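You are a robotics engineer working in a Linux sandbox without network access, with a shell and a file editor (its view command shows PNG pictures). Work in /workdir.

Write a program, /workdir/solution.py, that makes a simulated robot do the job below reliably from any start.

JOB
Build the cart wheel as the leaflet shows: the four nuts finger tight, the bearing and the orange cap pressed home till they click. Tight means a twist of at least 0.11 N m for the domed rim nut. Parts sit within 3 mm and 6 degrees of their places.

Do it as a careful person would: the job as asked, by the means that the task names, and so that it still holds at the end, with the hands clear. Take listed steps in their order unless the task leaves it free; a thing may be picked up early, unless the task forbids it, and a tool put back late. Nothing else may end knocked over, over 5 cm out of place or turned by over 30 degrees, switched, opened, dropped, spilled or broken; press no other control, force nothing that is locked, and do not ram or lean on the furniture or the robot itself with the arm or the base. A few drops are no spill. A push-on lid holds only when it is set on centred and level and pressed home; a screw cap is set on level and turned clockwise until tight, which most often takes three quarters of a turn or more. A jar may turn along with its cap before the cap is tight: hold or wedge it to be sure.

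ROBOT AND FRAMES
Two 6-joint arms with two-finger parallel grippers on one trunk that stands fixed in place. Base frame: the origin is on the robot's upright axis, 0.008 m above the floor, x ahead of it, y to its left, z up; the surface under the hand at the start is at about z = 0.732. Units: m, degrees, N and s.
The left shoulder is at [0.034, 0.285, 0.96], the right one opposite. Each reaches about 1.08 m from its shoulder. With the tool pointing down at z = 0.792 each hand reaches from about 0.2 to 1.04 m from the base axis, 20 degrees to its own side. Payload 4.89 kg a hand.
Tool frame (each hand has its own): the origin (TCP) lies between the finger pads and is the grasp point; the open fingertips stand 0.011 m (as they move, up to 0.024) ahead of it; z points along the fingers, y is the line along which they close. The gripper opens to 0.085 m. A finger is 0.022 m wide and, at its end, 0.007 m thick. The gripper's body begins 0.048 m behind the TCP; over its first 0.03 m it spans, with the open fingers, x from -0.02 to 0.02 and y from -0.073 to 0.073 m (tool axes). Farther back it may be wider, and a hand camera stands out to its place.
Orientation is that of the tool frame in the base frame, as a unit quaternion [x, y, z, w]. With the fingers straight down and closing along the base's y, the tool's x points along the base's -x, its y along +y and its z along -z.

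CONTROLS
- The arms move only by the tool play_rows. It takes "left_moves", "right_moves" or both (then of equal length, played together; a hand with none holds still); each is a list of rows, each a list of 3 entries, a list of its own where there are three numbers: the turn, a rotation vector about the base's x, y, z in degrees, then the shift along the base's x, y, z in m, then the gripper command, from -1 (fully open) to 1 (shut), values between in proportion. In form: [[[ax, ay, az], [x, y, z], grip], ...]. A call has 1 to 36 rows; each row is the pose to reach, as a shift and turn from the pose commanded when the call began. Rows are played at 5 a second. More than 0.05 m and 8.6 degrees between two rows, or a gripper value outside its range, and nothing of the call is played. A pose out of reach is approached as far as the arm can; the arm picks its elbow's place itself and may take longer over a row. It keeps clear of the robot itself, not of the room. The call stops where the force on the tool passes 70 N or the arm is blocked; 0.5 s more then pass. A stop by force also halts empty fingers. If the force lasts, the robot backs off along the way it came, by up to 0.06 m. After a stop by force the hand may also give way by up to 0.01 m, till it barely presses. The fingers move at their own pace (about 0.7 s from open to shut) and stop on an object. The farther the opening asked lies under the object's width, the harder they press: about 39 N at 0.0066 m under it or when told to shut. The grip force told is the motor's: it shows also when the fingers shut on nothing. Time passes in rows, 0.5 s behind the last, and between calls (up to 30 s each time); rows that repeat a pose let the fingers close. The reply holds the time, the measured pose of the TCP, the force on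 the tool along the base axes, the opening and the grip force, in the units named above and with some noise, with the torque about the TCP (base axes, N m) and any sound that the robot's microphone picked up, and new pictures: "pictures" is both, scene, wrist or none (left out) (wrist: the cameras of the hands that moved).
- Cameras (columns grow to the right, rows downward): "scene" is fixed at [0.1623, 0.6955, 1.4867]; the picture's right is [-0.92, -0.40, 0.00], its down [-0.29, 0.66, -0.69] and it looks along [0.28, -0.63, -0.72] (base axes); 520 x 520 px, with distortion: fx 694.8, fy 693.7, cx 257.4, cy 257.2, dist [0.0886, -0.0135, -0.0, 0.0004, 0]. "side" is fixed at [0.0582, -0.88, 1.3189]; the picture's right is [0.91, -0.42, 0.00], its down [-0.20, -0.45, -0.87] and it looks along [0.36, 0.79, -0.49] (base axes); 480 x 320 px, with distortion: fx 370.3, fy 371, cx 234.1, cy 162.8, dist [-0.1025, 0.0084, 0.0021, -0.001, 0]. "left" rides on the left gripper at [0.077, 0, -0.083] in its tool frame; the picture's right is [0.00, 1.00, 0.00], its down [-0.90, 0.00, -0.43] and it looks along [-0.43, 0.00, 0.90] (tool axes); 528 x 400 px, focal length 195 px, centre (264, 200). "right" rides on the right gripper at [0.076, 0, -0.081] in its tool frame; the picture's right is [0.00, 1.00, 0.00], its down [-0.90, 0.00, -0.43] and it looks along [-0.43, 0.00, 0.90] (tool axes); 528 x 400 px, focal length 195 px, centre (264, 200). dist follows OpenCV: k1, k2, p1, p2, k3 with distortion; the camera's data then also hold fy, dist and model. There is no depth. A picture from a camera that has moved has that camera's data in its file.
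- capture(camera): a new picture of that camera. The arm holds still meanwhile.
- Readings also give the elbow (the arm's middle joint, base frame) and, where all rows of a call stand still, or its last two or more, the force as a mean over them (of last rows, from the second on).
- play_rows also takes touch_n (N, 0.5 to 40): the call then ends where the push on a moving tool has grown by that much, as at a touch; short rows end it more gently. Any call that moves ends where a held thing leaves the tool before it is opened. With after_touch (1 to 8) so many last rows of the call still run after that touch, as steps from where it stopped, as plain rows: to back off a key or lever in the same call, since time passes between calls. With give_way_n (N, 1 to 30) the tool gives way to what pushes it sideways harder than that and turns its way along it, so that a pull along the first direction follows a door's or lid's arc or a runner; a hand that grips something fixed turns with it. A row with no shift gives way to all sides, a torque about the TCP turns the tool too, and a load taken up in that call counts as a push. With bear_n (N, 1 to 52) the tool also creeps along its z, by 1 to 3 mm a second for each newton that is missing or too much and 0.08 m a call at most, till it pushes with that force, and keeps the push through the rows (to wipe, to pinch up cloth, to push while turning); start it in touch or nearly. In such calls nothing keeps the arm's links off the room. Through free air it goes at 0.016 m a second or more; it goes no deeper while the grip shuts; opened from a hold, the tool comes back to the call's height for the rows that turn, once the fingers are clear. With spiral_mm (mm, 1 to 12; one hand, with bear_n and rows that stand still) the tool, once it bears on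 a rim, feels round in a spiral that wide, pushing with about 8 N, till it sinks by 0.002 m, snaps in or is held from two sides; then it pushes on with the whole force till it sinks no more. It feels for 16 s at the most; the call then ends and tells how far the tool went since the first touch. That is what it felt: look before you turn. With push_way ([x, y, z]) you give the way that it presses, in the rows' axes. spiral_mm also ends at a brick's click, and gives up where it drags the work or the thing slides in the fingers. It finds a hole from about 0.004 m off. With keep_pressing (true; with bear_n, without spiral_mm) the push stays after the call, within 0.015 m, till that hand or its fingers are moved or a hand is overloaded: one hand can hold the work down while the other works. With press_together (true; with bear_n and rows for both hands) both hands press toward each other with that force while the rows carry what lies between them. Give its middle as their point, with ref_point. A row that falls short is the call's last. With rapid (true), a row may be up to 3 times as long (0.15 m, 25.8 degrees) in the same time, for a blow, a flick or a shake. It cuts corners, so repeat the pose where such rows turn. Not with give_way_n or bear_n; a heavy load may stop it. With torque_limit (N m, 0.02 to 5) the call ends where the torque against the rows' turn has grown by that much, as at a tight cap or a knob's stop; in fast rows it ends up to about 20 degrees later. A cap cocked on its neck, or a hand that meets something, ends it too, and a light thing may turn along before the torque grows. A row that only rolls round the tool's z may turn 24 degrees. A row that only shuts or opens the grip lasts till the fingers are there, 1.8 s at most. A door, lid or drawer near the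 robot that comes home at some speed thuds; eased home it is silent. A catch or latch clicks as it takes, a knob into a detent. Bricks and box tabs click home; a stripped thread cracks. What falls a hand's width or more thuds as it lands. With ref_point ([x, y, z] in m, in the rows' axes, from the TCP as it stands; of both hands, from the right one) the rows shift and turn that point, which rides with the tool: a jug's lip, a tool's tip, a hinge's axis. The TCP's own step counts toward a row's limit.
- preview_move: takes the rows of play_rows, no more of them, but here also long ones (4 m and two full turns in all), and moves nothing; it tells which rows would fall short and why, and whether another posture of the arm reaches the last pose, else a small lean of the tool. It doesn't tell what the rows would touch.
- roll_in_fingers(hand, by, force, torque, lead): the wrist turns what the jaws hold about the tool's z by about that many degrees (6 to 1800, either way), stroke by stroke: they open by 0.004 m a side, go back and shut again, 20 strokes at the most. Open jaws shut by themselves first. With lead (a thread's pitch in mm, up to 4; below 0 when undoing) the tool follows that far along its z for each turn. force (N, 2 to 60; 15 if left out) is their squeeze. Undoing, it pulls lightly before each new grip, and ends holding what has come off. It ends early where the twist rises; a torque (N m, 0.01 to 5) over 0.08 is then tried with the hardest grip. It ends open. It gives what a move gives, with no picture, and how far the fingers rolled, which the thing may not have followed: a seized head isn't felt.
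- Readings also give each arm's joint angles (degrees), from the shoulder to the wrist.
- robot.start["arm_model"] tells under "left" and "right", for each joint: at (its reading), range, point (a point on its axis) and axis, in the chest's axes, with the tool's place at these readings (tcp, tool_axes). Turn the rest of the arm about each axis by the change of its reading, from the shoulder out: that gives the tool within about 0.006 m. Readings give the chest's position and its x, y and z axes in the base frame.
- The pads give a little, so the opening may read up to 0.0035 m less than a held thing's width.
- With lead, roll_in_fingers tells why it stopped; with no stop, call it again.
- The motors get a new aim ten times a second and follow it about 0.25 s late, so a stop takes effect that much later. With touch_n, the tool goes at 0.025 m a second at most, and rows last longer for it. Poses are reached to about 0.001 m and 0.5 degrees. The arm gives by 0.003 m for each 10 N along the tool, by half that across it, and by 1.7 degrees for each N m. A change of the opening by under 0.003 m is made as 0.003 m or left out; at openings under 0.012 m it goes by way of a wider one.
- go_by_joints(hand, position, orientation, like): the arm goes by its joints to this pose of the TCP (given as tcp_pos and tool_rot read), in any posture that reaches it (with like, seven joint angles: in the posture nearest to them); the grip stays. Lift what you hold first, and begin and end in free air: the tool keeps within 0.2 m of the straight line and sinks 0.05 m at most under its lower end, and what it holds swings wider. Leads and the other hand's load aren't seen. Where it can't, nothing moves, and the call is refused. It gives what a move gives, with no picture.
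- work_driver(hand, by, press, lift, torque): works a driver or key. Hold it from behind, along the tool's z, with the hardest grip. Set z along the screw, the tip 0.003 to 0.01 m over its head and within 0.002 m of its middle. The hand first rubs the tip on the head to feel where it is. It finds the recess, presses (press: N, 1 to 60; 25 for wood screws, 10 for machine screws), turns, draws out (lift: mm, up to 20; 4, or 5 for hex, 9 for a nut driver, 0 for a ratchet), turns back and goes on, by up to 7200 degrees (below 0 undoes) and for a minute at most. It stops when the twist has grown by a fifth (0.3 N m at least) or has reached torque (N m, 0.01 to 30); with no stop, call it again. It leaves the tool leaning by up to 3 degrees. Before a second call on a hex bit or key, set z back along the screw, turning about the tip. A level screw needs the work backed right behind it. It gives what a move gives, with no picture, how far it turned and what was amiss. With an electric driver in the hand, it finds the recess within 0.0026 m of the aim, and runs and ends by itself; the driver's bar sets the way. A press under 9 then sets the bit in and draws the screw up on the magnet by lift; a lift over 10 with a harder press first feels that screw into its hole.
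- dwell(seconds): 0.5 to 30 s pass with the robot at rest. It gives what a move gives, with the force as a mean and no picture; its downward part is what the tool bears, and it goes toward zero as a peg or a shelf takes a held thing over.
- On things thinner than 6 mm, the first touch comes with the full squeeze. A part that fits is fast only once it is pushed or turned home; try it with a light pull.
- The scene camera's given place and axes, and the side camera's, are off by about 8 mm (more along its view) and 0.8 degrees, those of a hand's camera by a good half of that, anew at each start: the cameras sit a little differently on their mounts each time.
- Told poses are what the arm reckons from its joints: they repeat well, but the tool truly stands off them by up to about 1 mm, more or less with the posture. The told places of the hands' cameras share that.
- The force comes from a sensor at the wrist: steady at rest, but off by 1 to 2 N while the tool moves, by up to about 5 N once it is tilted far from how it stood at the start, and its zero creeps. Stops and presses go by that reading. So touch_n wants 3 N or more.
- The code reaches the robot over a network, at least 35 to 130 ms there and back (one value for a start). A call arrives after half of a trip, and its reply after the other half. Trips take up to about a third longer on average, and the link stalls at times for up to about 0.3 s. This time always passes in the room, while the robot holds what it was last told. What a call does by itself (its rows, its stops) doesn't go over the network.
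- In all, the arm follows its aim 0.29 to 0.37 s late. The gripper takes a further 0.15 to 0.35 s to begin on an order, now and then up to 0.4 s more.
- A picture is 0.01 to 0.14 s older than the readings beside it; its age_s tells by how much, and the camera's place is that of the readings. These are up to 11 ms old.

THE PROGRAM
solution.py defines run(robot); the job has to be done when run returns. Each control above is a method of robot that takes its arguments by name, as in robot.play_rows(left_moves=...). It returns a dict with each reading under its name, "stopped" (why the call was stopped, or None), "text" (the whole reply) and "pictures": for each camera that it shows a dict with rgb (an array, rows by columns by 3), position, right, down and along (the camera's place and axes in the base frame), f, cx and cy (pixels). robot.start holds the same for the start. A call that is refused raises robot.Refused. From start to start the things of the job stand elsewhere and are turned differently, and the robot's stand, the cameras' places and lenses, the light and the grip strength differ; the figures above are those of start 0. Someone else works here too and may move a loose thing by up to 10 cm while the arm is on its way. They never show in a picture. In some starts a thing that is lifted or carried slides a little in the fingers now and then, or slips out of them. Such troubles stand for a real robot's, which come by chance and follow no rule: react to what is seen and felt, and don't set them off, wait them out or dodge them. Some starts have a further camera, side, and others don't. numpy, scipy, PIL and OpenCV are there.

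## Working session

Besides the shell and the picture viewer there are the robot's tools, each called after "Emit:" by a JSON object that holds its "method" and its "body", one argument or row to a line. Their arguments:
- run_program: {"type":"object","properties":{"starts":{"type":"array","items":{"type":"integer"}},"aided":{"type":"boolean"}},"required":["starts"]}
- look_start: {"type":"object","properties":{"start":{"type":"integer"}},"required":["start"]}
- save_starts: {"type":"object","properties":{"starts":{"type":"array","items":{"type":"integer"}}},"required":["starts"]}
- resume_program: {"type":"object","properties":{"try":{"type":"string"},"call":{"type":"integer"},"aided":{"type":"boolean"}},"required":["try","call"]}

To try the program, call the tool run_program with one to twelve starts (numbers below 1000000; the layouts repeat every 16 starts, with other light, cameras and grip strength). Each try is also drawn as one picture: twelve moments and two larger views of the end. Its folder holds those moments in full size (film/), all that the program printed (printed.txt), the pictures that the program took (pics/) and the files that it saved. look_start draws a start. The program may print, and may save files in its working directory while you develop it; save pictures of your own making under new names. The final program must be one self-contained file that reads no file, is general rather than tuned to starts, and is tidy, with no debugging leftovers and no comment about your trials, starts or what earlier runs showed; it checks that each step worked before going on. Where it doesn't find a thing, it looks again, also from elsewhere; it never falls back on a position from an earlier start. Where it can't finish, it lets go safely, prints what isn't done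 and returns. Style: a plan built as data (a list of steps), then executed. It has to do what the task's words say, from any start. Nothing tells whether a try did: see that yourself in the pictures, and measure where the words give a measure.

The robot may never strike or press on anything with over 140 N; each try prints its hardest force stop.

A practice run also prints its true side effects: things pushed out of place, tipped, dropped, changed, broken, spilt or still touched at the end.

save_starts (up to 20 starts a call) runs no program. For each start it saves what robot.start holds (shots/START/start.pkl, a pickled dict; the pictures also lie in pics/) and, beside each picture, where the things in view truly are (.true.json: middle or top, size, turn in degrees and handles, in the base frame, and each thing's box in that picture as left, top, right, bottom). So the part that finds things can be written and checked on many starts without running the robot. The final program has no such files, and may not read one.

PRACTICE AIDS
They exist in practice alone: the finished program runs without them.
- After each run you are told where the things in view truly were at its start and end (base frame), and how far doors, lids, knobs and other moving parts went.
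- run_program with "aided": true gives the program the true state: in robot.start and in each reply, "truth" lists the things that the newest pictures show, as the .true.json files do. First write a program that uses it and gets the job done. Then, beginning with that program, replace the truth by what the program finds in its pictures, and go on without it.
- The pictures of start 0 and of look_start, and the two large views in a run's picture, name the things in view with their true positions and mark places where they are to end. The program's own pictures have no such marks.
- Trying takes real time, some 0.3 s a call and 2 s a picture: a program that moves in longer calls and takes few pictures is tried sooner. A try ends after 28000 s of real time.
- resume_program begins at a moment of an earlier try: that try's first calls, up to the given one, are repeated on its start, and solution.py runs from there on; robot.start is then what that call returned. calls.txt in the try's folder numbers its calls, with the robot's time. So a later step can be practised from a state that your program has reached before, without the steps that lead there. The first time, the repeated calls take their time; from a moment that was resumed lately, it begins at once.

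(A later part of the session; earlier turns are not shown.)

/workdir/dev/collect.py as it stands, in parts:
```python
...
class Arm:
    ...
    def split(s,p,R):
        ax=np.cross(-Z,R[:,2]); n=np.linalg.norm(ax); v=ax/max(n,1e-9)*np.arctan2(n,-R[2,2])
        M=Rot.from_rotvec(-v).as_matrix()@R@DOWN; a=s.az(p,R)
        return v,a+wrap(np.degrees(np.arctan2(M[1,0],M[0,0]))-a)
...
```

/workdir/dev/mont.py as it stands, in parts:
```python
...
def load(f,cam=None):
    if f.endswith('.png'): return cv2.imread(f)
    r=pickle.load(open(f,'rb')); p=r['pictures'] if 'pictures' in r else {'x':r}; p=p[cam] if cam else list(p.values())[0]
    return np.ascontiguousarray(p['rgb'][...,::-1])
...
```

```bash
cd /workdir && sed -n 860,1270p solution.py
```

```text
    def owner(self, kind):
        """The arm that fits this kind of part."""
        return self.left if kind is TYRE else self.fitter

    def arm_for(self, point, kind=None):
        """The part's own arm, unless the place is far from it and nearer to the other."""
        near = apart(point, self.owner(kind).base) < UPRIGHT_REACH
        return self.owner(kind) if near else min(self.arms, key=lambda arm: apart(point, arm.base))

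    def cheapest(self, arm, options, purpose):
        """Of (cost, poses, choice), the cheapest choice within reach; after a setback, others get a turn."""
        self.make_way(arm)
        failed = []
        options = [option for option in options if option[0] < np.inf]
        options.sort(key=lambda option: option[0] + 15 * self.setbacks * self.chance.random())
        for _, poses, choice in options:
            wrist = poses[-1][0] - TOOL_LENGTH * poses[-1][1][:, 2]
            alike = sum(np.linalg.norm(wrist - other) < 0.02 for other in failed)
            if alike < 2 and all(arm.may_reach(*pose) for pose in poses):
                if arm.reaches(self.route(arm, *poses[0]) + poses[1:]):
                    return choice
                failed.append(wrist)
        raise Unreachable(f"the {arm.side} hand finds no way to {purpose}")

    # Looking

    def view_poses(self, arm, point, height, spread):
        """Poses with the camera over a point: one straight above it, or three in a ring."""
        options, roll_now, facing = [], arm.roll(), arm.facing(point)
        ring = height * (Z - 0.09 * X) + spread * heading(next(self.phases) + np.array([0, 120, 240]))
        for roll, pitch in itertools.product((-160, *range(-135, 136, 45), 160), (0, 18, -18, -32, -45)):
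            turn = rotation(pitch * heading(facing + 90)) @ rotation((facing + roll) * Z)
            axes, eyes = turn @ DOWN, point + ring @ turn.T
            wanted = [eye - axes @ CAMERA for eye in eyes[:3 if spread else 1]]
            poses = [self.lifted(arm, place, axes) for place in wanted]
            raised = max(pose[0][2] - place[2] for pose, place in zip(poses, wanted))
            options.append((raised * 4000 + abs(pitch) * 20 + abs(roll - roll_now) + abs(roll) / 2, poses, poses))
        return self.cheapest(arm, options, "look there")

    def views(self, point, height=0.14, spread=0.032, arm=None):
        arm, shots = arm or self.arm_for(point), []
        for pose in self.view_poses(arm, point, height, spread):
            self.travel(arm, *pose, pictures="wrist")
            shots.append(arm.shot())
        return shots

    def enough(self, look):
        """The score from which a look is believed; fainter ones count after several failed tries."""
        return look.enough * (1 - 0.025 * max(0, self.setbacks - 1))

    def inspect(self, point, half=0.045):
        """Look closely at a place, and note the small parts that rest there."""
        bench, found = self.bench, []
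        shots = self.views(at_height(point, bench.levels(point, 0.01)[0]))
        for level, look in [(level, look) for level in bench.levels(point, half) for look in bench.looks_on(level)]:
            for guess in spot(shots, look, at_height(point, level + 0.004), half):
                part = refine(shots, look, guess)
                rests = any(-0.005 - 0.0005 * self.setbacks < part.foot[2] - z < 0.015
                            for z in bench.levels(part.foot, 0.025))
                if part.score > self.enough(look) and rests and bench.may_hold(part):
                    found.append(replace(self.grounded(part), sure=True))
        before = [part for part in bench.small_parts() if abs(part.foot - point)[:2].max() < half - 0.008]
        found = distinct(found)
        for part, old in itertools.product(found, bench.loose):
            if part.kind is old.kind and apart(part.foot, old.foot) < 0.012:
                before.append(old)
                if part.kind in (WASHER, NUT) and not any(one.lying or one.leans() for one in (part, old)):
                    part.axes, part.under = old.axes, old.under
        bench.loose = [part for part in bench.loose if part not in before] + found
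        for part in found:
            if part.kind is WASHER and not part.leans():
                others = [peg for peg in bench.pegs if apart(peg, part.foot) > 0.009]
                bench.pegs = others + [part.foot - PEG_SEAT * Z] if bench.on_peg(part) else others
        return found

    def grounded(self, part):
        """The part set flat on the surface under it, unless it plainly leans."""
        levels = self.bench.levels(part.foot, 0.008)
        if part.kind is WASHER and self.bench.in_peg_row(part.foot, 0.006):
            levels.append(self.bench.board[2] + PEG_SEAT)
        level = min(levels, key=lambda z: abs(z - part.foot[2]))
        propped_up = part.foot[2] > level + (0.002 if part.leans() else 0.007)
        if propped_up if part.kind in BIG else part.leans():
            return part
        return replace(part, foot=at_height(part.foot, level), axes=rotation(angle_of(part.axes[:, 0]) * Z))

    def survey(self, spots):
        """Look down on these places of the board's frame, and note what seems to lie there."""
        bench, found, shots = self.bench, [], []
        for point in (bench.on_board(x, y) for x, y in spots):
            with contextlib.suppress(Unreachable):
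                shots += self.views(point, 0.22, 0)
                found += self.sightings(shots[-1], point - BOARD_THICKNESS / 2 * Z)
                if TYRE in bench.fitted and apart(point, bench.centre) < 0.2:
                    found += self.sightings(shots[-1], bench.centre + PLATE_TOP * Z)
        known = bench.small_parts()
        bench.loose += [part for part in distinct(found) if all(apart(part.foot, old.foot) > 0.02 for old in known)]
        return shots

    def sightings(self, shot, centre):
        """The small parts that one picture seems to show on or near the level through centre."""
        bench = self.bench
        for look in bench.looks_on(centre[2]):
            for part in spot([shot], look, centre, 0.15):
                pixel = shot.pixel(part.foot + look.height * Z)
                level = bench.levels(part.foot, 1e-6)[0] + PEG_SEAT / 2 * (look.kind is WASHER)
                part.foot = shot.on_level(pixel, level + look.height) - look.height * Z
                plain = part.score > 0.9 * self.enough(look) and shot.shows(pixel, 12)
                if plain and abs(level - centre[2]) < 0.02 and bench.may_hold(part):
                    yield part

    def seek(self, wanted, near, sweeps):
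        """The nearest small part that is wanted, as it rests now, or None. Each sweep widens the search."""
        for spots in ([], *sweeps):
            self.survey(spots)
            for guess in self.guesses(lambda part: wanted(part) or spots in SWEEPS and not part.sure,
                                      lambda part: apart(part.foot, near) - wanted(part)):
                with contextlib.suppress(Unreachable):
                    found = list(filter(wanted, self.inspect(guess.foot)))
                    if found:
                        return min(found, key=lambda part: apart(part.foot, guess.foot))
                if wanted(guess):
                    self.survey([self.bench.in_board(guess.foot)[:2]])
        return None

    def guesses(self, worth_a_look, order):
        """The noted small parts, place by place, including those that get noted meanwhile."""
        tried = []
        for _ in range(30):
            parts = [part for part in self.bench.small_parts()
                     if worth_a_look(part) and all(apart(part.foot, place) > 0.012 for place in tried)]
            if parts:
                tried.append(min(parts, key=order).foot)
                yield min(parts, key=order)

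    def find(self, kind, near):
        part = self.seek(lambda part: part.kind is kind, near, ([tuple(self.bench.in_board(near)[:2])], *SWEEPS))
        if part is None:
            raise Trouble(f"no {kind.name} is to be seen")
        return part

    def find_big(self, kind):
        """The tyre or the plate as it rests now: where it was last, or else as seen from high over the board."""
        bench, side = self.bench, 0.3 if kind is TYRE else -0.3
        known = [part for part in bench.loose if part.kind is kind]
        wide = [(bench.on_board(0.03, y), 0.38) for y in (side, 0, -side)]
        for guess, height in [(part.foot, None) for part in known] + wide:
            with contextlib.suppress(Unreachable):
                part = self.close_in(kind, guess, height)
                if part:
                    bench.loose = [other for other in bench.loose if other not in known] + [part]
                    return part
        raise Trouble(f"the {kind.name} is not to be seen")

    def close_in(self, kind, guess, height):
        """Follow up a sighting of a big part till the camera is right over it; None if nothing is there."""
        bench = self.bench
        for _ in range(4):
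            point = at_height(guess, bench.board[2])
            shots = self.views(point, height or 2.5 * kind.radius, 0.03, self.arm_for(point, kind))
            part = fit_round(shots, kind, bench.stances(kind, guess))
            if part.score < (0.2 if height else 0.35) or bench.in_wheel(part):
                break
            if part.score > 0.55 and apart(part.foot, guess) < 0.025 and not height:
                if kind is PLATE:
                    part.axes = part.axes @ rotation(best_turn(shots, lambda turn, _: hole_outline(part, turn)) * Z)
                return self.grounded(part)
            guess, height = part.foot, None
        return None

    def calibrate(self, arm):
        """Where the rim stands for this arm, how its camera truly sits, and what colour it sees in the board."""
        shots, centre = [], self.bench.centre
        for roll, lean, shift in RIM_VIEWS:
            options = []
            for away in (0, 12, 24):
                turn = rotation((arm.facing(centre) + roll) * Z)
                axes = rotation(away * heading(arm.facing(centre) - 90)) @ turn @ rotation(lean) @ DOWN
                place = self.lifted(arm, centre + turn @ shift, axes)[0] + 0.012 * Z
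                options.append((away, [(place, axes)], (place, axes)))
            with contextlib.suppress(Unreachable):
                self.travel(arm, *self.cheapest(arm, options, "look at the rim"), pictures="wrist")
                shots.append(arm.shot())
        if len(shots) < 4:
            raise Trouble("the rim can't be seen from enough sides")
        centre, arm.mount = fit_mount(shots, centre)
        arm.wood = median_colour(shots, centre + rings((0.11, 0), (0.14, 0))[0])
        return centre, shots

    def measure_wheel(self):
        """Look at the wheel again, as it has some play on the board."""
        bench = self.bench
        shots = self.views(bench.centre + PLATE_TOP * Z, 0.17, 0.04, self.fitter)
        edge = rings((PLATE.radius, PLATE_TOP), count=90) if PLATE in bench.fitted else DRUM_OUTLINE
        centre, score = best_place(shots, edge, grid(bench.centre, (0.02, 0.02, 0), 0.001), 1.5)
        if score < 0.25:
            raise Trouble("the wheel is not where it was")
        bench.centre = at_height(fit_outline(shots, lambda x, _: placed(edge, x, np.eye(3)), centre), bench.centre[2])
        return shots

    def measure_studs(self):
        bench, shots = self.bench, self.measure_wheel()
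        turn = best_turn(shots, lambda turn, shot: stud_outline(bench.centre, turn, shot))
        bench.stud_turn += wrap(turn - bench.stud_turn, 90)

    # Handling

    def grip_frame(self, arm, part):
        """The place and axes from which grips on a part are laid out, and the fingertips' height over that place."""
        bench, kind, foot = self.bench, part.kind, part.foot
        if kind is WASHER:
            by_corners = part.under or bench.on_peg(part) and bench.in_tyres_way(part)
            tips = -0.003 if bench.on_peg(part) or part.leans() else 0.0008 if part.under else kind.tips
            return foot, part.axes @ rotation(0 * Z if by_corners else WASHER_FLAT * Z), tips
        if kind in (PLATE, BEARING, CAP) and apart(foot, arm.base) > UPRIGHT_REACH + 0.08 and not part.leans():
            # At full stretch the hand can only point straight away from the shoulder.
            outward = angle_of(foot - arm.base) - 3 * np.sign(arm.base[1])
            return foot, rotation(outward * Z), kind.tips if kind is PLATE else 0.0025
        return foot, part.axes, 0.0005 if part.lying else kind.tips

    def grasps(self, arm, part):
        """The ways to grip a part, each with its cost."""
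        kind, (foot, frame, tips) = part.kind, self.grip_frame(arm, part)
        flat_washer = kind is WASHER and not (part.under or part.leans() or self.bench.on_peg(part))
        for turn, lean in itertools.product(range(0, 360, 15), LEANS):
            width, shut, rough, cost = 2 * kind.radius, kind.shut, part.leans(), abs(lean) * 4
            corner = PAD_HALF * np.sin(np.radians(lean))
            shift = np.array([-0.7 * corner, 0, tips + abs(corner)])
            if part.lying:
                along, across = abs(heading(turn))[1::-1]
                width = kind.height * along + 2.2 * kind.radius * across
                rough = turn != 0 or lean not in ((0, 6) if kind is NUT else (6, 12))
                cost = cost + 3 * abs(wrap(turn, 90)) if rough else 12 - lean
                shift[0] = shift[0] if rough else kind.height / 2 - min(PAD_HALF, 0.26 * kind.height)
            elif kind is TYRE:
                width, shift[1] = TYRE.radius - TYRE_BORE, (TYRE.radius + TYRE_BORE) / 2
            elif kind is PLATE:
                width, rough = 2 * COLLAR_RADIUS, rough or lean != 0
            elif kind is WASHER and rough:
                shift = tips * Z
            elif flat_washer:
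                # Only the pads' corners get low enough on a washer that lies flat.
                if turn % 45 or abs(lean) < 20:
                    continue
                shut, rough, cost = WASHER_PINCH, True, 2 * abs(45 - abs(lean))
                shift[0] = -np.sign(lean) * PAD_HALF * np.cos(np.radians(lean))
            else:
                rough = rough or lean != 0 or turn % {WASHER: 45, NUT: 60}.get(kind, 15) != 0
            opening = kind.opening + part.lying * (width - 2 * kind.radius)
            axes = frame @ rotation(turn * Z) @ rotation(lean * Y) @ FINGERS_DOWN
            for aside in (0, -0.004, 0.004, -0.008, 0.008) if rough and not flat_washer else (0,):
                place = foot + frame @ rotation(turn * Z) @ (shift + aside * X) - fingertip(width) * axes[:, 2]
                yield (cost + 400 * rough + 1e6 * aside ** 2 + 1000 * abs(axes[2, 1]),
                       Grasp(part, place, axes, width, opening, shut, tips, rough))

    def choose_grasp(self, arm, part):
        options, blocks, roll_now = [], self.bench.obstacles(but=part), arm.roll()
        for cost, grasp in self.grasps(arm, part):
            room = self.bench.room(grasp.place + hand_points(grasp.opening, grasp.width) @ grasp.axes.T, blocks)
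            if room > 0.001:
                roll = arm.lean_and_roll(grasp.place, grasp.axes)[1]
                cost += 1e4 * max(0, 0.008 - room) + 0.05 * abs(roll - roll_now) + 0.05 * abs(roll)
                options.append((cost, [(grasp.place + 0.06 * Z, grasp.axes), (grasp.place, grasp.axes)], grasp))
        return self.cheapest(arm, options, f"grip the {part.kind.name}")

    def close_on(self, arm, part):
        """Bring the fingers round a part and shut them; low grips take their height from a touch of the ground."""
        grasp = self.choose_grasp(arm, part)
        low = abs(grasp.tips) < 0.0025 and not part.under
        hover = part.points()[:, 2].max() - part.foot[2] - grasp.tips + 0.014
        arm.opening = grasp.opening
        self.travel(arm, grasp.place + hover * Z, grasp.axes)
        if arm.lower(grasp.place - low * grasp.tips * Z, grasp.axes, 0.004 * low):
            if arm.place[2] > grasp.place[2] + 0.002:
                arm.rise(hover)
                raise Unreachable(f"the fingers met something on their way to the {part.kind.name}")
            arm.rise(grasp.tips if low else 0.001)
        grasp.place = grasp.place + (arm.place - grasp.place) @ grasp.axes[:, 0] * grasp.axes[:, 0] * [1, 1, 0]
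        arm.grip(grasp.shut)
        return grasp

    def slide(self, arm, part):
        """Slide a part under a light press of the fingertips: toward the arm if it is far off, else into the open."""
        bench, points, options = self.bench, part.points(), []
        blocks = bench.obstacles(but=part)
        if apart(part.foot, arm.base) > UPRIGHT_REACH:
            back = angle_of(arm.base - part.foot)
            way = 0.05 * heading(back)
        else:
            back = angle_of(part.foot - bench.centre)
            way = max(0.016 * heading(np.arange(0, 360, 15)),
                      key=lambda way: sum(bench.room(points + k * way, blocks) for k in (0.25, 0.5, 1)))
        for turn, lean, ahead in itertools.product(range(0, 360, 15), (0, 15, 30, 45, 55), (0, 0.4, 0.65, 0.85)):
            axes = rotation(lean * heading(back + 90)) @ rotation((back + turn) * Z) @ DOWN
            hand = hand_points(0) @ axes.T
            touch = at_height(part.foot, points[:, 2].max()) + ahead * part.kind.radius * unit(way)
            place = touch - hand[hand[:, 2] < hand[:, 2].min() + 0.0005].mean(0)
            room = min(bench.room(place + k * way + hand, blocks) for k in (0, 0.5, 1))
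            if room > 0:
                poses = [(place + 0.02 * Z, axes), (place - 0.004 * Z, axes)]
                options.append((lean + 50 * ahead - 1e4 * min(room, 0.005), poses, (place, axes)))
        place, axes = self.cheapest(arm, options, f"get at the {part.kind.name}")
        arm.opening = 0
        self.travel(arm, place + 0.02 * Z, axes)
        if arm.lower(place, axes, min(0.012, part.kind.height) + 0.001):
            pressed = arm.aim[0] - 0.0018 * Z
            arm.move(pressed)
            arm.move(pressed + way, step=0.002, touch_n=10)
        arm.rise(0.02)
        part.foot = part.foot + way

    def take(self, arm, part):
        """Grip a part and lift it; tells whether the fingers got it."""
        try:
            grasp = self.close_on(arm, part)
        except Unreachable:
            if not (part.kind is WASHER or self.setbacks % 2 and part.kind is not TYRE):
                raise
            self.slide(arm, part)
            return False
        if arm.holds(grasp):
            if grasp.rough and part.kind is NUT:
                arm.grip(arm.width - 0.003)
            arm.rise(0.009, step=0.0015 if part.kind is TYRE else 0.004)
        if arm.holds(grasp):
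            arm.load = grasp
            self.bench.loose = [other for other in [*self.bench.loose, part.under] if other not in (part, None)]
        else:
            arm.grip(grasp.opening)
            arm.rise(0.02)
            part.axes, part.under = rotation(10 * (part.kind is WASHER) * Z) @ part.axes, None
        return arm.load is grasp

    def put_down(self, arm, turns, lying):
        """Set the held part on a free place of the board, turned by one of the given matrices."""
        bench, grasp = self.bench, arm.load
        kind, blocks, options = grasp.part.kind, bench.obstacles(), []
        release = min(FULL_OPENING, arm.width + 0.011)
        hand = hand_points(release, arm.width)
        size = max(kind.radius, kind.height / 2)
        places = [bench.on_board(x, y) for x, y, _ in grid(0, (*(BOARD_HALF - size - 0.02), 0), 0.03)]

        def drawback(place):
            crowded = max(0, 0.05 + size - bench.room(place[None], blocks))
            near_wheel = max(0, 0.17 + size - apart(place, bench.centre))
            near_base = max(0, 0.42 - apart(place, arm.base))
            far_off = max(0, *(apart(place, one.base) - UPRIGHT_REACH + 0.03 for one in (arm, self.owner(kind))))
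            return 3000 * crowded + 1e4 * (near_wheel + far_off) + 500 * near_base + 200 * apart(place, arm.place)

        for place in sorted(places, key=drawback)[:16]:
            for cost, turn in turns(place):
                tcp, axes = grasp.pose_for(np.zeros(3), turn)
                load = tcp + grasp.carried() @ axes.T
                lowest = min(load[:, 2].min(), (tcp + hand @ axes.T)[:, 2].min())
                tcp += place - at_height(load.mean(0), lowest)
                room = bench.room(tcp + hand @ axes.T, blocks)
                if room > 0.003:
                    cost += drawback(place) + 3000 * max(0, 0.02 - room) + 0.1 * np.linalg.norm(rotvec(turn))
                    level = rotation(-arm.lean_and_roll(tcp, axes)[0]) @ axes
                    poses = [(tcp + 0.04 * Z, level), (tcp + 0.04 * Z, axes), (tcp, axes)]
                    options.append((cost, poses, (place, turn, poses)))
        place, turn, (above, _, (tcp, axes)) = self.cheapest(arm, options, f"set the {kind.name} down")
        self.travel(arm, tcp + 0.012 * Z, axes, [above])
        arm.lower(tcp, axes, 0.008, force=3)
        resting = turn @ grasp.part.axes if lying == grasp.part.lying else rotation(
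            (angle_of(axes[:, 1]) + 90 + 30 * (arm.width > NUT_CORNERS)) * Z)
        arm.let_go(release)
        bench.loose.append(Part(kind, place, resting, lying))
        arm.rise(0.02)
        return place

    def hang_up(self, arm):
        """Put the held washer on an outer peg, its corners over the flats of one that hangs there already."""
        bench, grasp, choices = self.bench, arm.load, []
        for peg in bench.pegs:
            under = next((part for part in bench.loose if apart(peg, part.foot) < 0.025), None)
            washer = Part(WASHER, peg + PEG_SEAT * Z, np.eye(3), under=under)
            if not bench.in_tyres_way(washer) and (under is None or bench.on_peg(under) and not under.under):
                choices.append(washer)
        if not choices:
            return None
        washer = min(choices, key=lambda washer: apart(washer.foot, arm.place) + bool(washer.under))
        spins = np.arange(-180, 180, 45.0)
        if washer.under:
            spins += wrap(angle_of(washer.under.axes[:, 0]) + WASHER_FLAT - angle_of(grasp.part.axes[:, 0]), 45)
        hand, blocks = hand_points(WASHER.opening + 0.003, arm.width), bench.obstacles(but=washer.under or washer)

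        def crowding(place, axes):
            room = bench.room(place + hand @ axes.T, blocks)
            return -1e4 * min(0.008, room) if room > 0 else np.inf

        try:
            place, axes = self.offer(arm, washer.foot + 0.004 * Z, spins, crowding)
        except Unreachable:
            return None
        arm.lower(place, axes, 0.001, force=3)
        arm.let_go(WASHER.opening)
        washer.axes = axes @ grasp.axes.T @ grasp.part.axes
        bench.loose = [part for part in bench.loose if part is not washer.under] + [washer]
        arm.rise(0.02)
        return washer.foot

    def park(self, arm):
        """Lay the held part aside where the fingers can get round it."""
        grasp = arm.load

        def turns(place):
            for turn in map(grasp.levelled, range(-180, 180, 30)):
                awkward = abs(wrap(angle_of(-turn @ grasp.part.axes[:, 0]) - arm.facing(place))) > 125
                yield 200 * (grasp.part.lying and awkward), turn
```

```bash
cd /workdir && sed -n 1270,1649p solution.py
```

```text
        place = self.hang_up(arm) if grasp.part.kind is WASHER else None
        return self.put_down(arm, turns, grasp.part.lying) if place is None else place

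    def stand_up(self, arm):
        """Tip the hand over, so that the part which lay along its x is set on its foot."""
        grasp = arm.load

        def turns(place):
            for aside in range(30, 151, 20):
                yaw = rotation((arm.facing(place) - np.sign(arm.base[1]) * aside) * Z)
                yield abs(aside - 90) / 2, yaw @ rotation(-STANDING_TILT * Y) @ FINGERS_DOWN @ grasp.axes.T

        return self.put_down(arm, turns, False)

    def fetch(self, kind):
        """Get a part of this kind upright into its own hand, after laying or standing it in the open if need be."""
        near = self.last_laid if self.setbacks else self.fitter.place
        for _ in range(12):
            part = self.find_big(kind) if kind in BIG else self.find(kind, near)
            arm = self.busy
            if not self.take(arm, part):
                near = part.foot
            elif part.lying and not arm.load.rough and arm is self.owner(kind):
                near = self.stand_up(arm)
            elif arm.load.rough or arm is not self.owner(kind):
                near = self.park(arm)
            else:
                return arm.load
        raise Trouble(f"the {kind.name} does not come upright into the hand")

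    def offer(self, arm, foot, spins=range(-180, 180, 15), cost=lambda place, axes: 0):
        """Bring the held part level over its seat, its foot a little above this place."""
        grasp, options = arm.load, []
        for spin in spins:
            pose = grasp.pose_for(foot, grasp.levelled(spin))
            options.append((cost(*pose) + 0.1 * abs(spin), [(pose[0] + 0.03 * Z, pose[1]), pose], pose))
        place, axes = self.cheapest(arm, options, f"bring the {grasp.part.kind.name} to its seat")
        self.travel(arm, place + 0.008 * Z, axes, self.round_hub(arm, place))
        return place, axes

    def across_radius(self, place, axes):
        """Zero where the fingers close along the wheel's round."""
        return 100 * abs(axes[:, 1] @ unit((place - self.bench.centre) * [1, 1, 0]))

    def off_gap(self, axes):
        """By how many degrees the fingers' line is off a gap between the studs."""
        return abs(wrap(angle_of(axes[:, 1]) - self.bench.stud_turn - 45, 90))

    def round_hub(self, arm, place):
        """A station that keeps a small part from passing over the open hub."""
        along = unit((place - arm.place) * [1, 1, 0])
        aside = np.cross(Z, along)
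        to_hub = self.bench.centre - place
        if arm.load.part.kind not in (WASHER, NUT) or to_hub @ along > 0 or abs(to_hub @ aside) > 0.04:
            return []
        return [(at_height(self.bench.centre - np.copysign(0.065, to_hub @ aside) * aside, place[2]), arm.aim[1])]

    def insert(self, arm, place, axes, depth, enough, spiral=3, forces=(6, 6)):
        """Lower the held part by up to depth below place, feeling for the way in; tells how far it went."""
        if not arm.lower(place, axes, force=3):
            arm.lower(place - depth * Z, axes, 0.003, force=3)
        for force in forces:
            if place[2] - arm.place[2] < enough:
                arm.feel_round(spiral, force)
        return place[2] - arm.place[2]

    def feel_height(self, point, force=4, hover=0.015, opening=0.0):
        """The height at which the fingertips touch, coming down on a point of the wheel."""
        arm = self.fitter
        arm.opening = opening
        place = point + fingertip(opening) * Z
        outward = angle_of(point - self.bench.centre) if opening else self.bench.stud_turn + 45
        turns = [rotation((outward + turn) * Z) @ DOWN for turn in range(0, 360, 180 if opening else 90)]
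        axes = min(turns, key=lambda axes: abs(arm.lean_and_roll(place, axes)[1]))
        self.travel(arm, place + hover * Z, axes)
        arm.lower(place, axes, 0.008, force)
        return arm.place[2] - fingertip(opening)

    def press_home(self, kind):
        """Press on the part in the hub till it clicks, and check that it is down."""
        arm, point = self.fitter, self.bench.centre + TOPS[kind] * Z
        height = self.feel_height(point + 0.003 * Z)
        if abs(height - point[2] - 0.001) > 0.003:
            self.take_back(kind, height)
        for force in (20, 35, 50):
            arm.play([arm.aim] * 8, bear_n=force)
            clicked = any(word in arm.reply["text"] for word in ("snap", "click"))
            if clicked:
                break
        height = arm.place[2] - fingertip(0)
        arm.move(arm.place + 0.02 * Z, step=0.008)
        if height > point[2] + (0.002 if clicked else 0.0004):
            raise Trouble(f"the {kind.name} did not click home")

    def take_back(self, kind, top):
        """Take out a part that sits askew in the hub, to put it in anew."""
        self.bench.fitted.remove(kind)
        self.take(self.fitter, Part(kind, at_height(self.bench.centre, top - kind.height), np.eye(3)))
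        raise Trouble(f"the {kind.name} does not sit square in its seat")

    # Steps

    def find_rim(self):
        """Spot the rim from high up, choose the arm that reaches all its studs, and measure it with that arm."""
        arm, shots, self.bench = self.right, [], None
        self.make_way(arm)
        arm.opening = FULL_OPENING
        arm.rise(max(0.01, HIGH - arm.aim[0][2]), step=0.04)
        for x, y in OVERVIEW + self.chance.uniform(-0.04, 0.04, OVERVIEW.shape) * bool(self.setbacks):
            arm.glide(arm.line(arm.aim, (np.array([x, y, HIGH - 0.02]), DOWN), 0.05, 22), pictures="wrist")
            shots.append(arm.shot())
        space = grid(np.array([0.63, 0, 0.752]), (0.32, 0.34, 0.025), (0.005, 0.005, 0.008))
        self.bench = Bench(best_place(shots, RIM_OUTLINE, space, 2)[0])
        near = apart(self.bench.centre, arm.base) + STUD_CIRCLE < UPRIGHT_REACH
        arm = self.fitter = arm if near else min(self.arms, key=lambda arm: apart(self.bench.centre, arm.base))
        centre, shots = self.calibrate(arm)
        bench = self.bench = Bench(centre)
        bench.stud_turn = best_turn(shots, lambda turn, shot: stud_outline(centre, turn, shot))
        quarters = bench.stud_turn - 45 + np.array([-90, 0, 90])
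        bench.align(shots, quarters[heading(quarters) @ centre > 0])
        between = bench.on_board(0, np.copysign(STUD_CIRCLE, arm.base[1]), DRUM_TOP)
        centre[2] = self.feel_height(between) - DRUM_TOP
        arm.rise(0.03)

    def calibrate_helper(self):
        arm = self.left if self.fitter is self.right else self.right
        arm.offset = self.calibrate(arm)[0] - self.bench.centre

    def find_small_parts(self):
        bench = self.bench
        bench.align(self.survey(SWEEPS[0]), [angle_of(bench.board_axes[:, 0])])
        washers = [part for part in bench.loose if part.kind is WASHER and bench.in_peg_row(part.foot, 0.015)]
        for washer in washers:
            washer.foot[2], washer.axes = bench.board[2] + PEG_SEAT, bench.board_axes
        bench.pegs = [at_height(washer.foot, bench.board[2]) for washer in washers]

    def clear_tyre_seat(self):
        """Move aside what the tyre would cover, so that it can be taken later."""
        bench = self.bench
        for peg in sorted(bench.pegs, key=lambda peg: peg[1]):
            self.inspect(peg)
        for _ in range(20):
            part = self.seek(bench.in_tyres_way, self.busy.place, [ROUND_THE_RIM])
            if part is None:
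                return
            if self.take(self.busy, part):
                self.inspect(self.park(self.busy))
        raise Trouble("parts are still in the tyre's way")

    def fit_tyre(self):
        bench, arm = self.bench, self.left
        if TYRE not in bench.fitted:
            self.fetch(TYRE)
            arm.rise(0.03, step=0.006)
            pose = self.offer(arm, bench.centre + arm.offset + DRUM_TOP * Z,
                              cost=lambda place, axes: 300 * apart(place, arm.base) + self.off_gap(axes))
            if self.insert(arm, *pose, TYRE.tips - 0.003, 0.008, spiral=6) < 0.008:
                raise Trouble("the tyre does not go over the rim")
            arm.let_go(0.062)
            bench.fitted.append(TYRE)
            arm.rise(0.04)
        top = bench.centre + DRUM_TOP * Z
        sides = top + 0.1 * heading(self.fitter.facing(top) + np.array([-95, 95]))
        if max([self.feel_height(side, 12, 0.05) for side in sides]) > top[2] + 0.003:
            raise Trouble("the tyre is not down on the rim")

    def fit_plate(self):
        bench, arm = self.bench, self.fitter
        if PLATE in bench.fitted:
            return
        plate = self.find_big(PLATE) if self.setbacks else None
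        if plate and apart(plate.foot, bench.centre) < TYRE.radius + PLATE.radius and self.take(self.busy, plate):
            self.park(self.busy)
        self.measure_studs()
        grasp = self.fetch(PLATE)
        spin = wrap(bench.stud_turn - angle_of(grasp.levelled(0) @ grasp.part.axes[:, 0]), 90)
        pose = self.offer(arm, bench.centre + HUB_TOP * Z, spin + np.array([-180, -90, 0, 90]))
        depth = HUB_TOP - DRUM_TOP
        if self.insert(arm, *pose, depth, depth - 0.006) < depth - 0.006:
            raise Trouble("the face plate does not go over the studs")
        arm.let_go(PLATE.opening)
        bench.fitted.append(PLATE)
        arm.rise(0.04)

    def fit_washer(self, stud):
        bench, arm = self.bench, self.fitter
        seat = bench.stud(stud) + PLATE_TOP * Z
        if not (self.setbacks and self.washers_on(seat)):
            self.fetch(WASHER)
            pose = self.offer(arm, bench.stud(stud) + STUD_TOP * Z, cost=self.across_radius)
            depth = pose[0][2] - fingertip(0.021) - seat[2]
            if self.insert(arm, *pose, depth - 0.005, depth - 0.004) < depth - 0.004:
                raise Trouble("the washer does not go over the stud")
            arm.let_go(0.032)
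            arm.rise(0.02)
        count = self.washers_on(seat)
        if count > 1 and self.take(arm, Part(WASHER, seat, np.eye(3), under=Part(WASHER, seat, np.eye(3)))):
            self.park(arm)
        if count != 1:
            raise Trouble(f"the stud seems to have {count} washers on it")
        bench.on_studs[stud].append(WASHER)

    def washers_on(self, seat):
        """How many washers are on a stud: the camera tells whether there is one, the fingers feel how high they lie."""
        if self.ring_score(seat + (WASHER.height + 0.001) * Z, WASHER.radius, 0.002) < 0.4:
            return 0
        top = self.feel_height(seat + WASHER.height * Z, opening=0.014)
        if top < seat[2] + 1.25 * WASHER.height:
            return 1
        plate = self.feel_height(self.bench.centre + rotation(45 * Z) @ (seat - self.bench.centre))
        return 2 if top > plate + 1.5 * WASHER.height else 1

    def fit_nut(self, stud):
        arm, point = self.fitter, self.bench.stud(stud)
        nut = self.nut_on(point) if self.setbacks else None
        self.screw_down(arm, self.close_on(arm, nut) if nut else self.start_nut(point))
        nut = self.nut_on(point)
        if nut and nut.foot[2] > point[2] + PLATE_TOP + WASHER.height + 0.002:
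            grasp = self.close_on(arm, nut)
            arm.unscrew()
            arm.load = grasp if arm.width < 0.016 else None
            raise Trouble("the nut jammed on its way down")
        if not nut:
            raise Trouble("the nut is not on its stud")
        self.bench.on_studs[stud].append(NUT)

    def nut_on(self, stud):
        """The nut on a stud as a touch finds it, if there is one."""
        top = self.feel_height(stud + (STUD_TOP + 0.007) * Z, hover=0.02)
        return Part(NUT, at_height(stud, top - NUT.height), np.eye(3)) if top > stud[2] + STUD_TOP + 0.003 else None

    def start_nut(self, stud):
        """Set a nut on its stud, with the wrist wound back for a long first stroke."""
        arm = self.fitter
        grasp = self.fetch(NUT)
        pose = self.offer(arm, stud + STUD_TOP * Z, range(-180, 180, 5),
                          cost=lambda *pose: 10 * abs(arm.lean_and_roll(*pose)[1] - 155))
        if not 0.0008 < self.insert(arm, *pose, 0.007, 0.009, spiral=2, forces=[6]) < 0.009:
            raise Trouble("the nut does not find its stud")
        arm.load = None
        return grasp

    def screw_down(self, arm, grasp):
        """Turn the nut in long strokes, gripping anew across its flats, till it is tight."""
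        lowest = self.bench.centre[2] + PLATE_TOP + WASHER.height + NUT.tips + fingertip(grasp.width)
        for _ in range(10):
            if not arm.holds(grasp):
                raise Trouble("the nut has left its stud")
            if arm.twist(max(3, arm.roll() + 145), torque_limit=0.1):
                while arm.torque[2] < TIGHT and arm.roll() > -165:
                    arm.twist(3)
            tight, on_corners = arm.torque[2] >= TIGHT, arm.width > NUT_CORNERS
            arm.grip(0.022)
            if tight:
                return arm.rise(0.03)
            if arm.aim[0][2] < lowest:
                arm.rise(lowest - arm.aim[0][2])
            arm.twist(30 * on_corners - 60 * int((165 - arm.roll()) / 60))
            arm.grip(NUT.shut)
        raise Trouble("the nut does not come tight")

    def set_in_hub(self, kind, depth):
        bench, arm = self.bench, self.fitter
        if kind in bench.fitted:
            return
        if not (self.setbacks and self.fell_into_seat(kind)):
            self.fetch(kind)
            pose = self.offer(arm, bench.centre + HUB_TOP * Z, cost=lambda place, axes: self.off_gap(axes))
            if self.insert(arm, *pose, depth, depth - 0.0018, forces=GENTLY) < depth - 0.0025:
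                raise Trouble(f"the {kind.name} does not go into its seat")
            arm.let_go(kind.opening)
        bench.loose = [part for part in bench.loose if part.kind is not kind]
        bench.fitted.append(kind)
        arm.rise(0.025)

    def fell_into_seat(self, kind):
        """Whether a part is in the hub already; of the tube, only the bore shows there."""
        centre = self.bench.centre
        if kind is TUBE:
            return self.ring_score(centre + TOPS[TUBE] * Z, TUBE_BORE, 0.001) > 0.68
        return any(part.kind is kind and apart(part.foot, centre) < 0.003 for part in self.inspect(centre))

    def ring_score(self, middle, radius, play):
        """How plainly a level circle shows about here."""
        places = grid(middle, (play, play, play / 2), 0.0005)
        return best_place(self.views(middle, arm=self.fitter), rings((radius, 0)), places, 1)[1]

    def fit_tube(self):
        self.set_in_hub(TUBE, TUBE.tips)

    def fit_bearing(self):
        self.set_in_hub(BEARING, BEARING.tips)
        self.press_home(BEARING)

    def fit_cap(self):
        self.set_in_hub(CAP, 0.004)
        self.press_home(CAP)

    def hands_clear(self):
        self.withdraw(self.busy)

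    def recover(self):
        """After a step has failed: lay aside what is still held, and note where something has fallen."""
        for arm in self.arms:
            if arm.load and arm.holds(arm.load):
                arm.rise(0.02, step=0.005)
                self.last_laid = self.park(arm)
            elif arm.load:
                part, foot = arm.load.part, arm.lost_at + arm.axes @ arm.load.carried().mean(0)
                self.last_laid = at_height(foot, self.bench.levels(foot, 1e-6)[0])
                self.bench.loose.append(Part(part.kind, self.last_laid, rotation(self.chance.uniform(0, 360) * Z)))
                arm.let_go(part.kind.opening)
                arm.rise(0.02)
            elif arm.opening <= WASHER.shut and arm.width > arm.opening + 0.001:
                arm.grip(arm.width + 0.008)
        if self.setbacks and self.bench and PLATE in self.bench.fitted:
            self.measure_wheel()

    def give_up(self):
        """Set down what is held where it is, and take the hands away."""
        for arm in self.arms:
            with contextlib.suppress(Trouble):
                if arm.load:
                    arm.move(at_height(arm.aim[0], self.bench.board[2]), step=0.004, touch_n=6)
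            with contextlib.suppress(Trouble):
                arm.let_go(arm.width + 0.01)
                self.withdraw(arm)


ROUND_THE_RIM = [(0.05, 0.07), (-0.13, 0.07), (-0.13, -0.14), (0.04, -0.15)]
SWEEPS = (
    [*ROUND_THE_RIM, (0.09, -0.44), (-0.11, -0.48), (-0.12, -0.31)],
    [(x, y) for x, ys in ((-0.17, (0.2, 0, -0.2, -0.4, -0.6)), (0, (-0.58, -0.38, -0.2, 0, 0.2)),
                          (0.15, (0.15, -0.05, -0.25)), (0.2, (-0.42, -0.6))) for y in ys],
    [(-0.17, 0.38), (0, 0.36), (0.13, 0.34), (0.1, 0.52), (-0.1, 0.54)],
)

PLAN = [
    ("find the rim", Job.find_rim),
    ("measure the rim with the other hand", Job.calibrate_helper),
    ("find the tyre", Job.find_big, TYRE),
    ("find the face plate", Job.find_big, PLATE),
    ("find the small parts", Job.find_small_parts),
    ("make room for the tyre", Job.clear_tyre_seat),
    ("put the tyre on the rim", Job.fit_tyre),
    ("put on the face plate", Job.fit_plate),
    ("measure the studs", Job.measure_studs),
    *[(f"put on washer {k + 1}", Job.fit_washer, k) for k in range(4)],
    ("measure the studs", Job.measure_studs),
    *[(f"screw on nut {n + 1}", Job.fit_nut, k) for n, k in enumerate((0, 2, 1, 3))],
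    ("measure the hub", Job.measure_wheel),
    ("put in the spacer tube", Job.fit_tube),
    ("press in the bearing", Job.fit_bearing),
    ("press on the cap", Job.fit_cap),
    ("take the hands clear", Job.hands_clear),
]
TRIES = 8


def carry_out(job, action, *arguments):
    """Try a step till it works; tells whether it did."""
    for job.setbacks in range(TRIES):
        try:
            job.recover()
            action(job, *arguments)
            return True
        except Trouble as trouble:
            print(trouble)
    return False


def run(robot):
    job = Job(robot)
    for index, (_, *step) in enumerate(PLAN):
        if not carry_out(job, *step):
            job.give_up()
            print("Not done:", "; ".join(name for name, *_ in PLAN[index:]))
            return
    print("The wheel is built.")
```

View /workdir/runs/055_start3009/film.png

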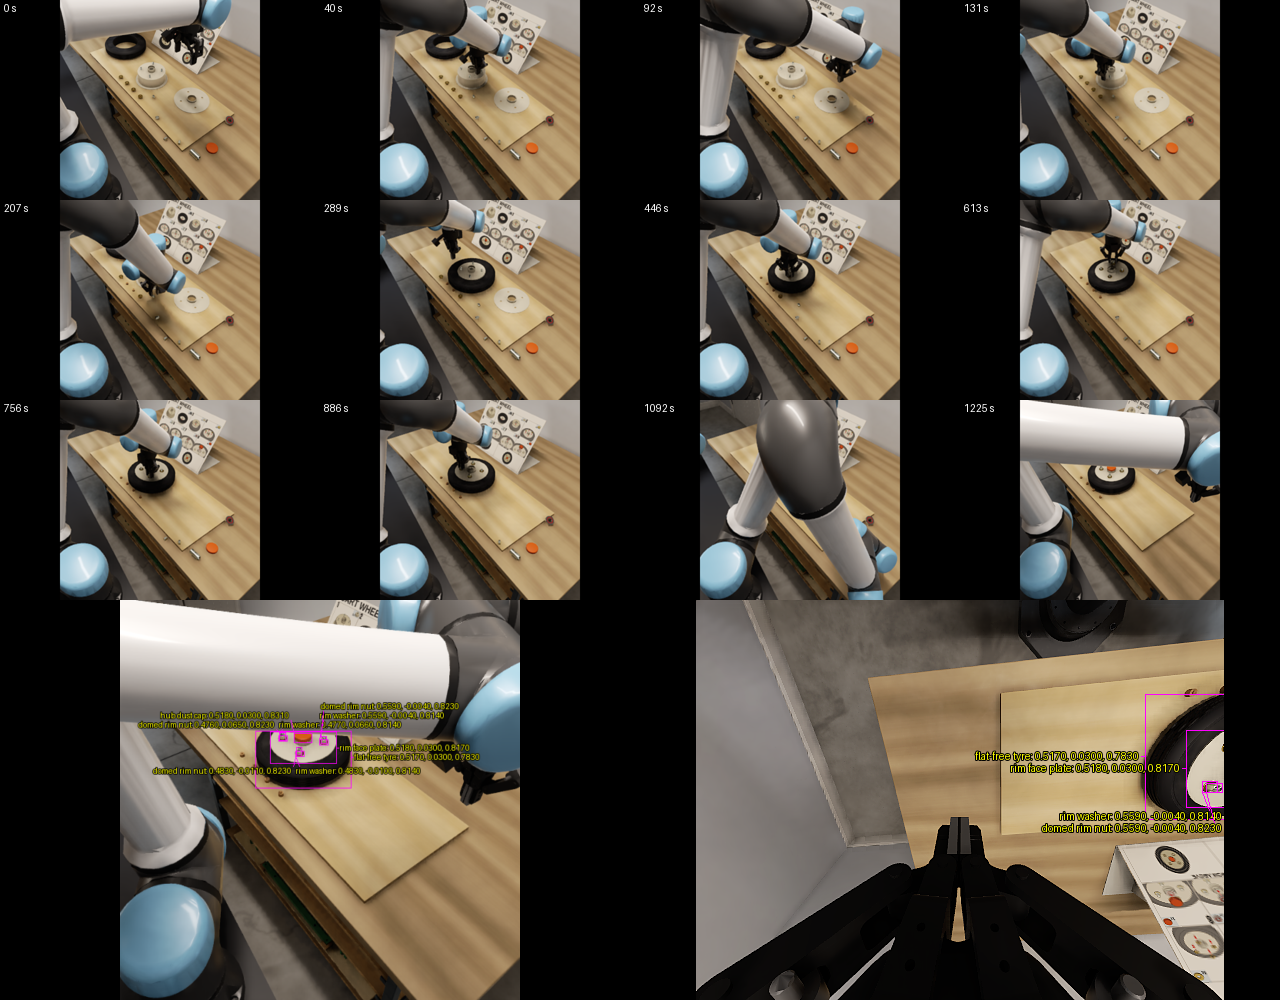

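```bash
cd /workdir && head -20 runs/055_start3019/calls.txt; for s in 3010 3012 3018 3019; do echo == $s; cat runs/055_start$s/printed.txt; done; cat dev/build.sh; cat dev/lg.sh; cat dev/sm.sh
```

```text
1 1.7 s play_rows
2 4.7 s play_rows
3 5.7 s play_rows
4 7.9 s play_rows
5 10.4 s play_rows
6 12.4 s play_rows
7 14.4 s play_rows
8 16.7 s play_rows
9 21.7 s preview_move
10 24.6 s play_rows
11 24.7 s preview_move
12 26.9 s play_rows
13 27.0 s preview_move
14 29.2 s play_rows
15 29.4 s preview_move
16 31.4 s play_rows
17 31.5 s preview_move
18 33.5 s play_rows
19 33.7 s preview_move
20 35.9 s play_rows
== 3010
the spacer tube slipped out of the fingers
The wheel is built.
== 3012
the right hand fell short of its aim
The wheel is built.
== 3018
the right hand fell short of its aim
The wheel is built.
== 3019
the washer slipped out of the fingers
The wheel is built.
#!/bin/bash
# build.sh [final | 'washer=0.5,nut=0.3']
cd /workdir; cat src/*.py > solution.py
if [ "$1" != final ]; then cat dev/tail.py >> solution.py; [ -z "$1" ] || sed "s/{DROPS}/dict($1)/" dev/stress.py >> solution.py; fi
python3 -m py_compile solution.py && wc -l solution.py
#!/bin/bash
# lg.sh RUN START [from to] : summary, or the detail between two call numbers
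f=$(ls -d /workdir/runs/*$1_start$2)/log.txt
if [ -z "$3" ]; then grep -v -E '^ *[0-9]+ +[0-9.]+ {5}' $f | cut -c1-${W:-330}; else awk -v a=$3 -v b=$4 '$1>=a && $1<=b' $f | tr -s ' ' | cut -c1-${W:-220}; fi
#!/bin/bash
# sm.sh RUN START FROM [TO]: compact summary from a call number on
f=$(ls -d /workdir/runs/*$1_start$2)/log.txt
grep -v -E '^ *[0-9]+ +[0-9.]+ {5}' $f | grep -v "STEP recover" | awk -v a=$3 -v b=${4:-99999} '$1>=a && $1<=b {$2=""; print}' | tr -s ' ' | cut -c1-${W:-170}
```

```bash
cd /workdir && ls runs/055_start3009/pics | tail -50 | tr '\n' ' '; cat $(ls runs/055_start3009/pics/*.json | tail -1); cat dev/tail.py
```

```text
505_right.json 505_right.png 554_right.json 554_right.png 555_right.json 555_right.png 556_right.json 556_right.png 570_right.json 570_right.png 571_right.json 571_right.png 572_right.json 572_right.png 622_right.json 622_right.png 623_right.json 623_right.png 624_right.json 624_right.png 626_right.json 626_right.png 627_right.json 627_right.png 628_right.json 628_right.png 642_right.json 642_right.png 643_right.json 643_right.png 644_right.json 644_right.png 657_right.json 657_right.png 658_right.json 658_right.png 659_right.json 659_right.png 671_right.json 671_right.png 672_right.json 672_right.png 673_right.json 673_right.png 692_right.json 692_right.png 693_right.json 693_right.png 694_right.json 694_right.png {"position": [0.4959, -0.4208, 0.9136], "right": [0.3801, 0.9249, -0.0071], "down": [0.836, -0.3403, 0.4303], "along": [0.3956, -0.1695, -0.9027], "f": 195.1, "cx": 264.0, "cy": 200.0, "age_s": 0.033}

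# ---------------------------------------------------------------- development logging
import sys, time, pickle, traceback
np.set_printoptions(precision=1, suppress=True, linewidth=220)
_LOG = open("log.txt", "w", buffering=1)
_S = dict(n=0, t=0, truth={}, job=None, pics={}, last=[])
def _say(*a): print(f"{_S['n']:4d} {_S['t']:6.1f}", *a, file=_LOG)
def _mm(p):
    j = _S["job"]
    return (j.bench.in_board(np.array(p)) if j and j.bench else np.array(p)) * 1e3
def _true(name, p):
    c = [t for t in _S["last"] if name.split()[-1] == t["name"].split()[-1]]
    return min(c, key=lambda t: np.linalg.norm(np.array(t["centre"]) - p), default=None)
def _part(p):
    t = _true(p.kind.name, p.foot)
    e = "" if t is None else f" err={(p.foot - at_height(t['centre'], t['foot_top_z'][0])) * 1e3} dyaw={wrap(angle_of(p.axes[:, 0]) - t['yaw']):.0f} tilt={t['tilt']}"
    return f"<{p.kind.name.split()[-1]}{' lying' * p.lying} {_mm(p.foot).round()} lean={np.linalg.norm(swing(Z, p.axes[:, 2])):.0f} s={p.score:.2f}{e}>"
class _Robot:
    def __init__(s, robot): s.r = robot; s.start = robot.start; s.Refused = robot.Refused
    def preview_move(s, **k):
        r = s.r.preview_move(**k); _S["n"] += 1
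        if "every row" not in r["text"]: _say("      preview", r["text"][:130])
        return r
    def roll_in_fingers(s, **k):
        r = s.r.roll_in_fingers(**k); _S["n"] += 1; _say("  roll", _mm(r["right_tcp_pos"]), r["right_grip_width"], r["text"][:200].replace("\n", " ")); return r
    def play_rows(s, **k):
        side = "left" if "left_moves" in k else "right"
        r = s.r.play_rows(**k); _S["n"] += 1; _S["t"] = r["t"]; _S["last"] = r.get("truth") or _S["last"]
        f, names = sys._getframe(3), []
        while f and len(names) < 2:
            if not f.f_code.co_name.startswith(("_", "<")): names.append(f.f_code.co_name)
            f = f.f_back
        extra = [l.split("): ")[-1][:110 if "spiral_mm" in k else 40] for l in r["text"].split("\n") if not l.startswith(("left_", "right_", "chest", "t:")) and "joints allow" not in l and "so far" not in l and "pics/" not in l]
        p = np.array(r[side + "_tcp_pos"]); arm = getattr(_S["job"], side); held = ""
        if arm.load and r.get("truth"):
            t = _true(arm.load.part.kind.name, p)
            if t:
                R = Rotation.from_quat(r[side + "_tool_rot"]).as_matrix()
                held = f"held{((np.array(t['centre']) - p) @ R - arm.load.carried().mean(0)) * 1e3} tilt={t['tilt']}"
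        _say("    ", "<".join(names), side[0], len(k[side + "_moves"]), _mm(p), "F", np.array(r[side + "_wrist_force"]).round(), f"Tz={r[side + '_wrist_torque'][2]} w={r[side + '_grip_width'] * 1e3:.1f}/{r[side + '_grasp_force']:.0f}", held, *extra, "PIC" * bool(r["pictures"]))
        if r["pictures"]:
            pic = dict(r["pictures"][side]); pic["rgb"] = cv2.imencode(".png", pic["rgb"])[1]
            with open("shots.pkl", "ab") as f: pickle.dump((_S["n"], pic, arm.mount, arm.wood, r.get("truth"), _S["job"].bench and (_S["job"].bench.centre, _S["job"].bench.stud_turn)), f)
        return r
def _wrap(name, show):
    f = getattr(Job, name)
    def _g(self, *a, **k):
        r = f(self, *a, **k); _say("  " + name, show(self, r, *a)); return r
    setattr(Job, name, _g)
def _wheel(j, *a):
    t = _true("rim", j.bench.centre)
    return f"{j.bench.centre * 1e3} {j.bench.stud_turn:.1f} " + (f"err {(j.bench.centre - t['centre'] + 0.038 * Z) * 1e3} {wrap(j.bench.stud_turn - t['yaw'] - 45, 90):.1f}" if t else "")
_wrap("inspect", lambda j, r, *a: " ".join(map(_part, r)))
_seen = []
def _new(j, r, *a):
    new = [p for p in j.bench.loose if p not in _seen]; _seen.extend(new)
    return " ".join(_part(p).split(" lean")[0] + f" {p.score:.2f}>" for p in new)
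_wrap("survey", _new)
_wrap("find_big", lambda j, r, *a: _part(r))
_wrap("choose_grasp", lambda j, r, arm, p: f"rough={r.rough} lean={np.linalg.norm(arm.lean_and_roll(r.place, r.axes)[0]):.0f} roll={arm.lean_and_roll(r.place, r.axes)[1]:.0f} open={r.opening * 1e3:.0f}")
_wrap("take", lambda j, r, arm, p: f"{r} {arm.width * 1e3:.1f}")
_wrap("insert", lambda j, r, *a: f"{r * 1e3:.1f} of {a[3] * 1e3:.1f}")
_wrap("feel_height", lambda j, r, *a: f"{(r - j.bench.centre[2]) * 1e3:.1f}")
_wrap("calibrate", lambda j, r, arm: f"{r[0] * 1e3} {arm.mount * 1e3}")
_wrap("measure_studs", _wheel)
_wrap("slide", lambda *a: "")
_init = Job.__init__
def _newinit(self, robot): _init(self, robot); _S["job"] = self
Job.__init__ = _newinit
def carry_out(job, action, *arguments):
    name = action.__name__
    for job.setbacks in range(TRIES):
        _say("STEP", name, *[getattr(a, "name", a) for a in arguments])
        try:
            job.recover(); getattr(Job, name)(job, *arguments); return True
        except Trouble as trouble:
            _say("TROUBLE", name, trouble); _S.setdefault("tr", []).append(f"{_S['n']}:" + str(trouble).replace("the ", "")[:34] + ";")
    return False
_run = run
def run(robot):
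    try: _run(_Robot(robot)); _say("END", f"cpu={time.process_time():.0f}"); print(*_S.get("tr", []))
    except Exception: _say("CRASH", traceback.format_exc()[-700:]); print("CRASH")
```

```bash
cd /workdir && cat > dev/endviews.py <<'EOF'
import sys, glob, json, os, numpy as np, cv2
run = sys.argv[1]; tiles=[]
for d in sorted(glob.glob(f'runs/{run}_start*')):
    js = sorted(glob.glob(d+'/pics/*_right.json')+glob.glob(d+'/pics/*_left.json'), key=lambda p:int(os.path.basename(p).split('_')[0]))
    cams=[json.load(open(j)) for j in js]
    z=np.array([c['position'][2] for c in cams]); xy=np.array([c['position'][:2] for c in cams])
    # the last view from about 0.17 m over the face plate
    k=[i for i in range(len(js)) if z[i]>0.955 and abs(xy[i][1])<0.25][-1]
    im=cv2.imread(js[k][:-5]+'.png')[30:230,150:380]
    im=cv2.resize(im,None,fx=1.7,fy=1.7,interpolation=cv2.INTER_CUBIC)
    cv2.putText(im,d.split('start')[1]+' '+os.path.basename(js[k])[:-5],(4,16),0,0.55,(0,255,255),1)
    tiles.append(im)
while len(tiles)%4: tiles.append(tiles[0]*0)
cv2.imwrite(f'dev/end_{run}.png',np.vstack([np.hstack(tiles[i:i+4]) for i in range(0,len(tiles),4)]))
EOF
python3 dev/endviews.py 055
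```

```text
(no output)
```

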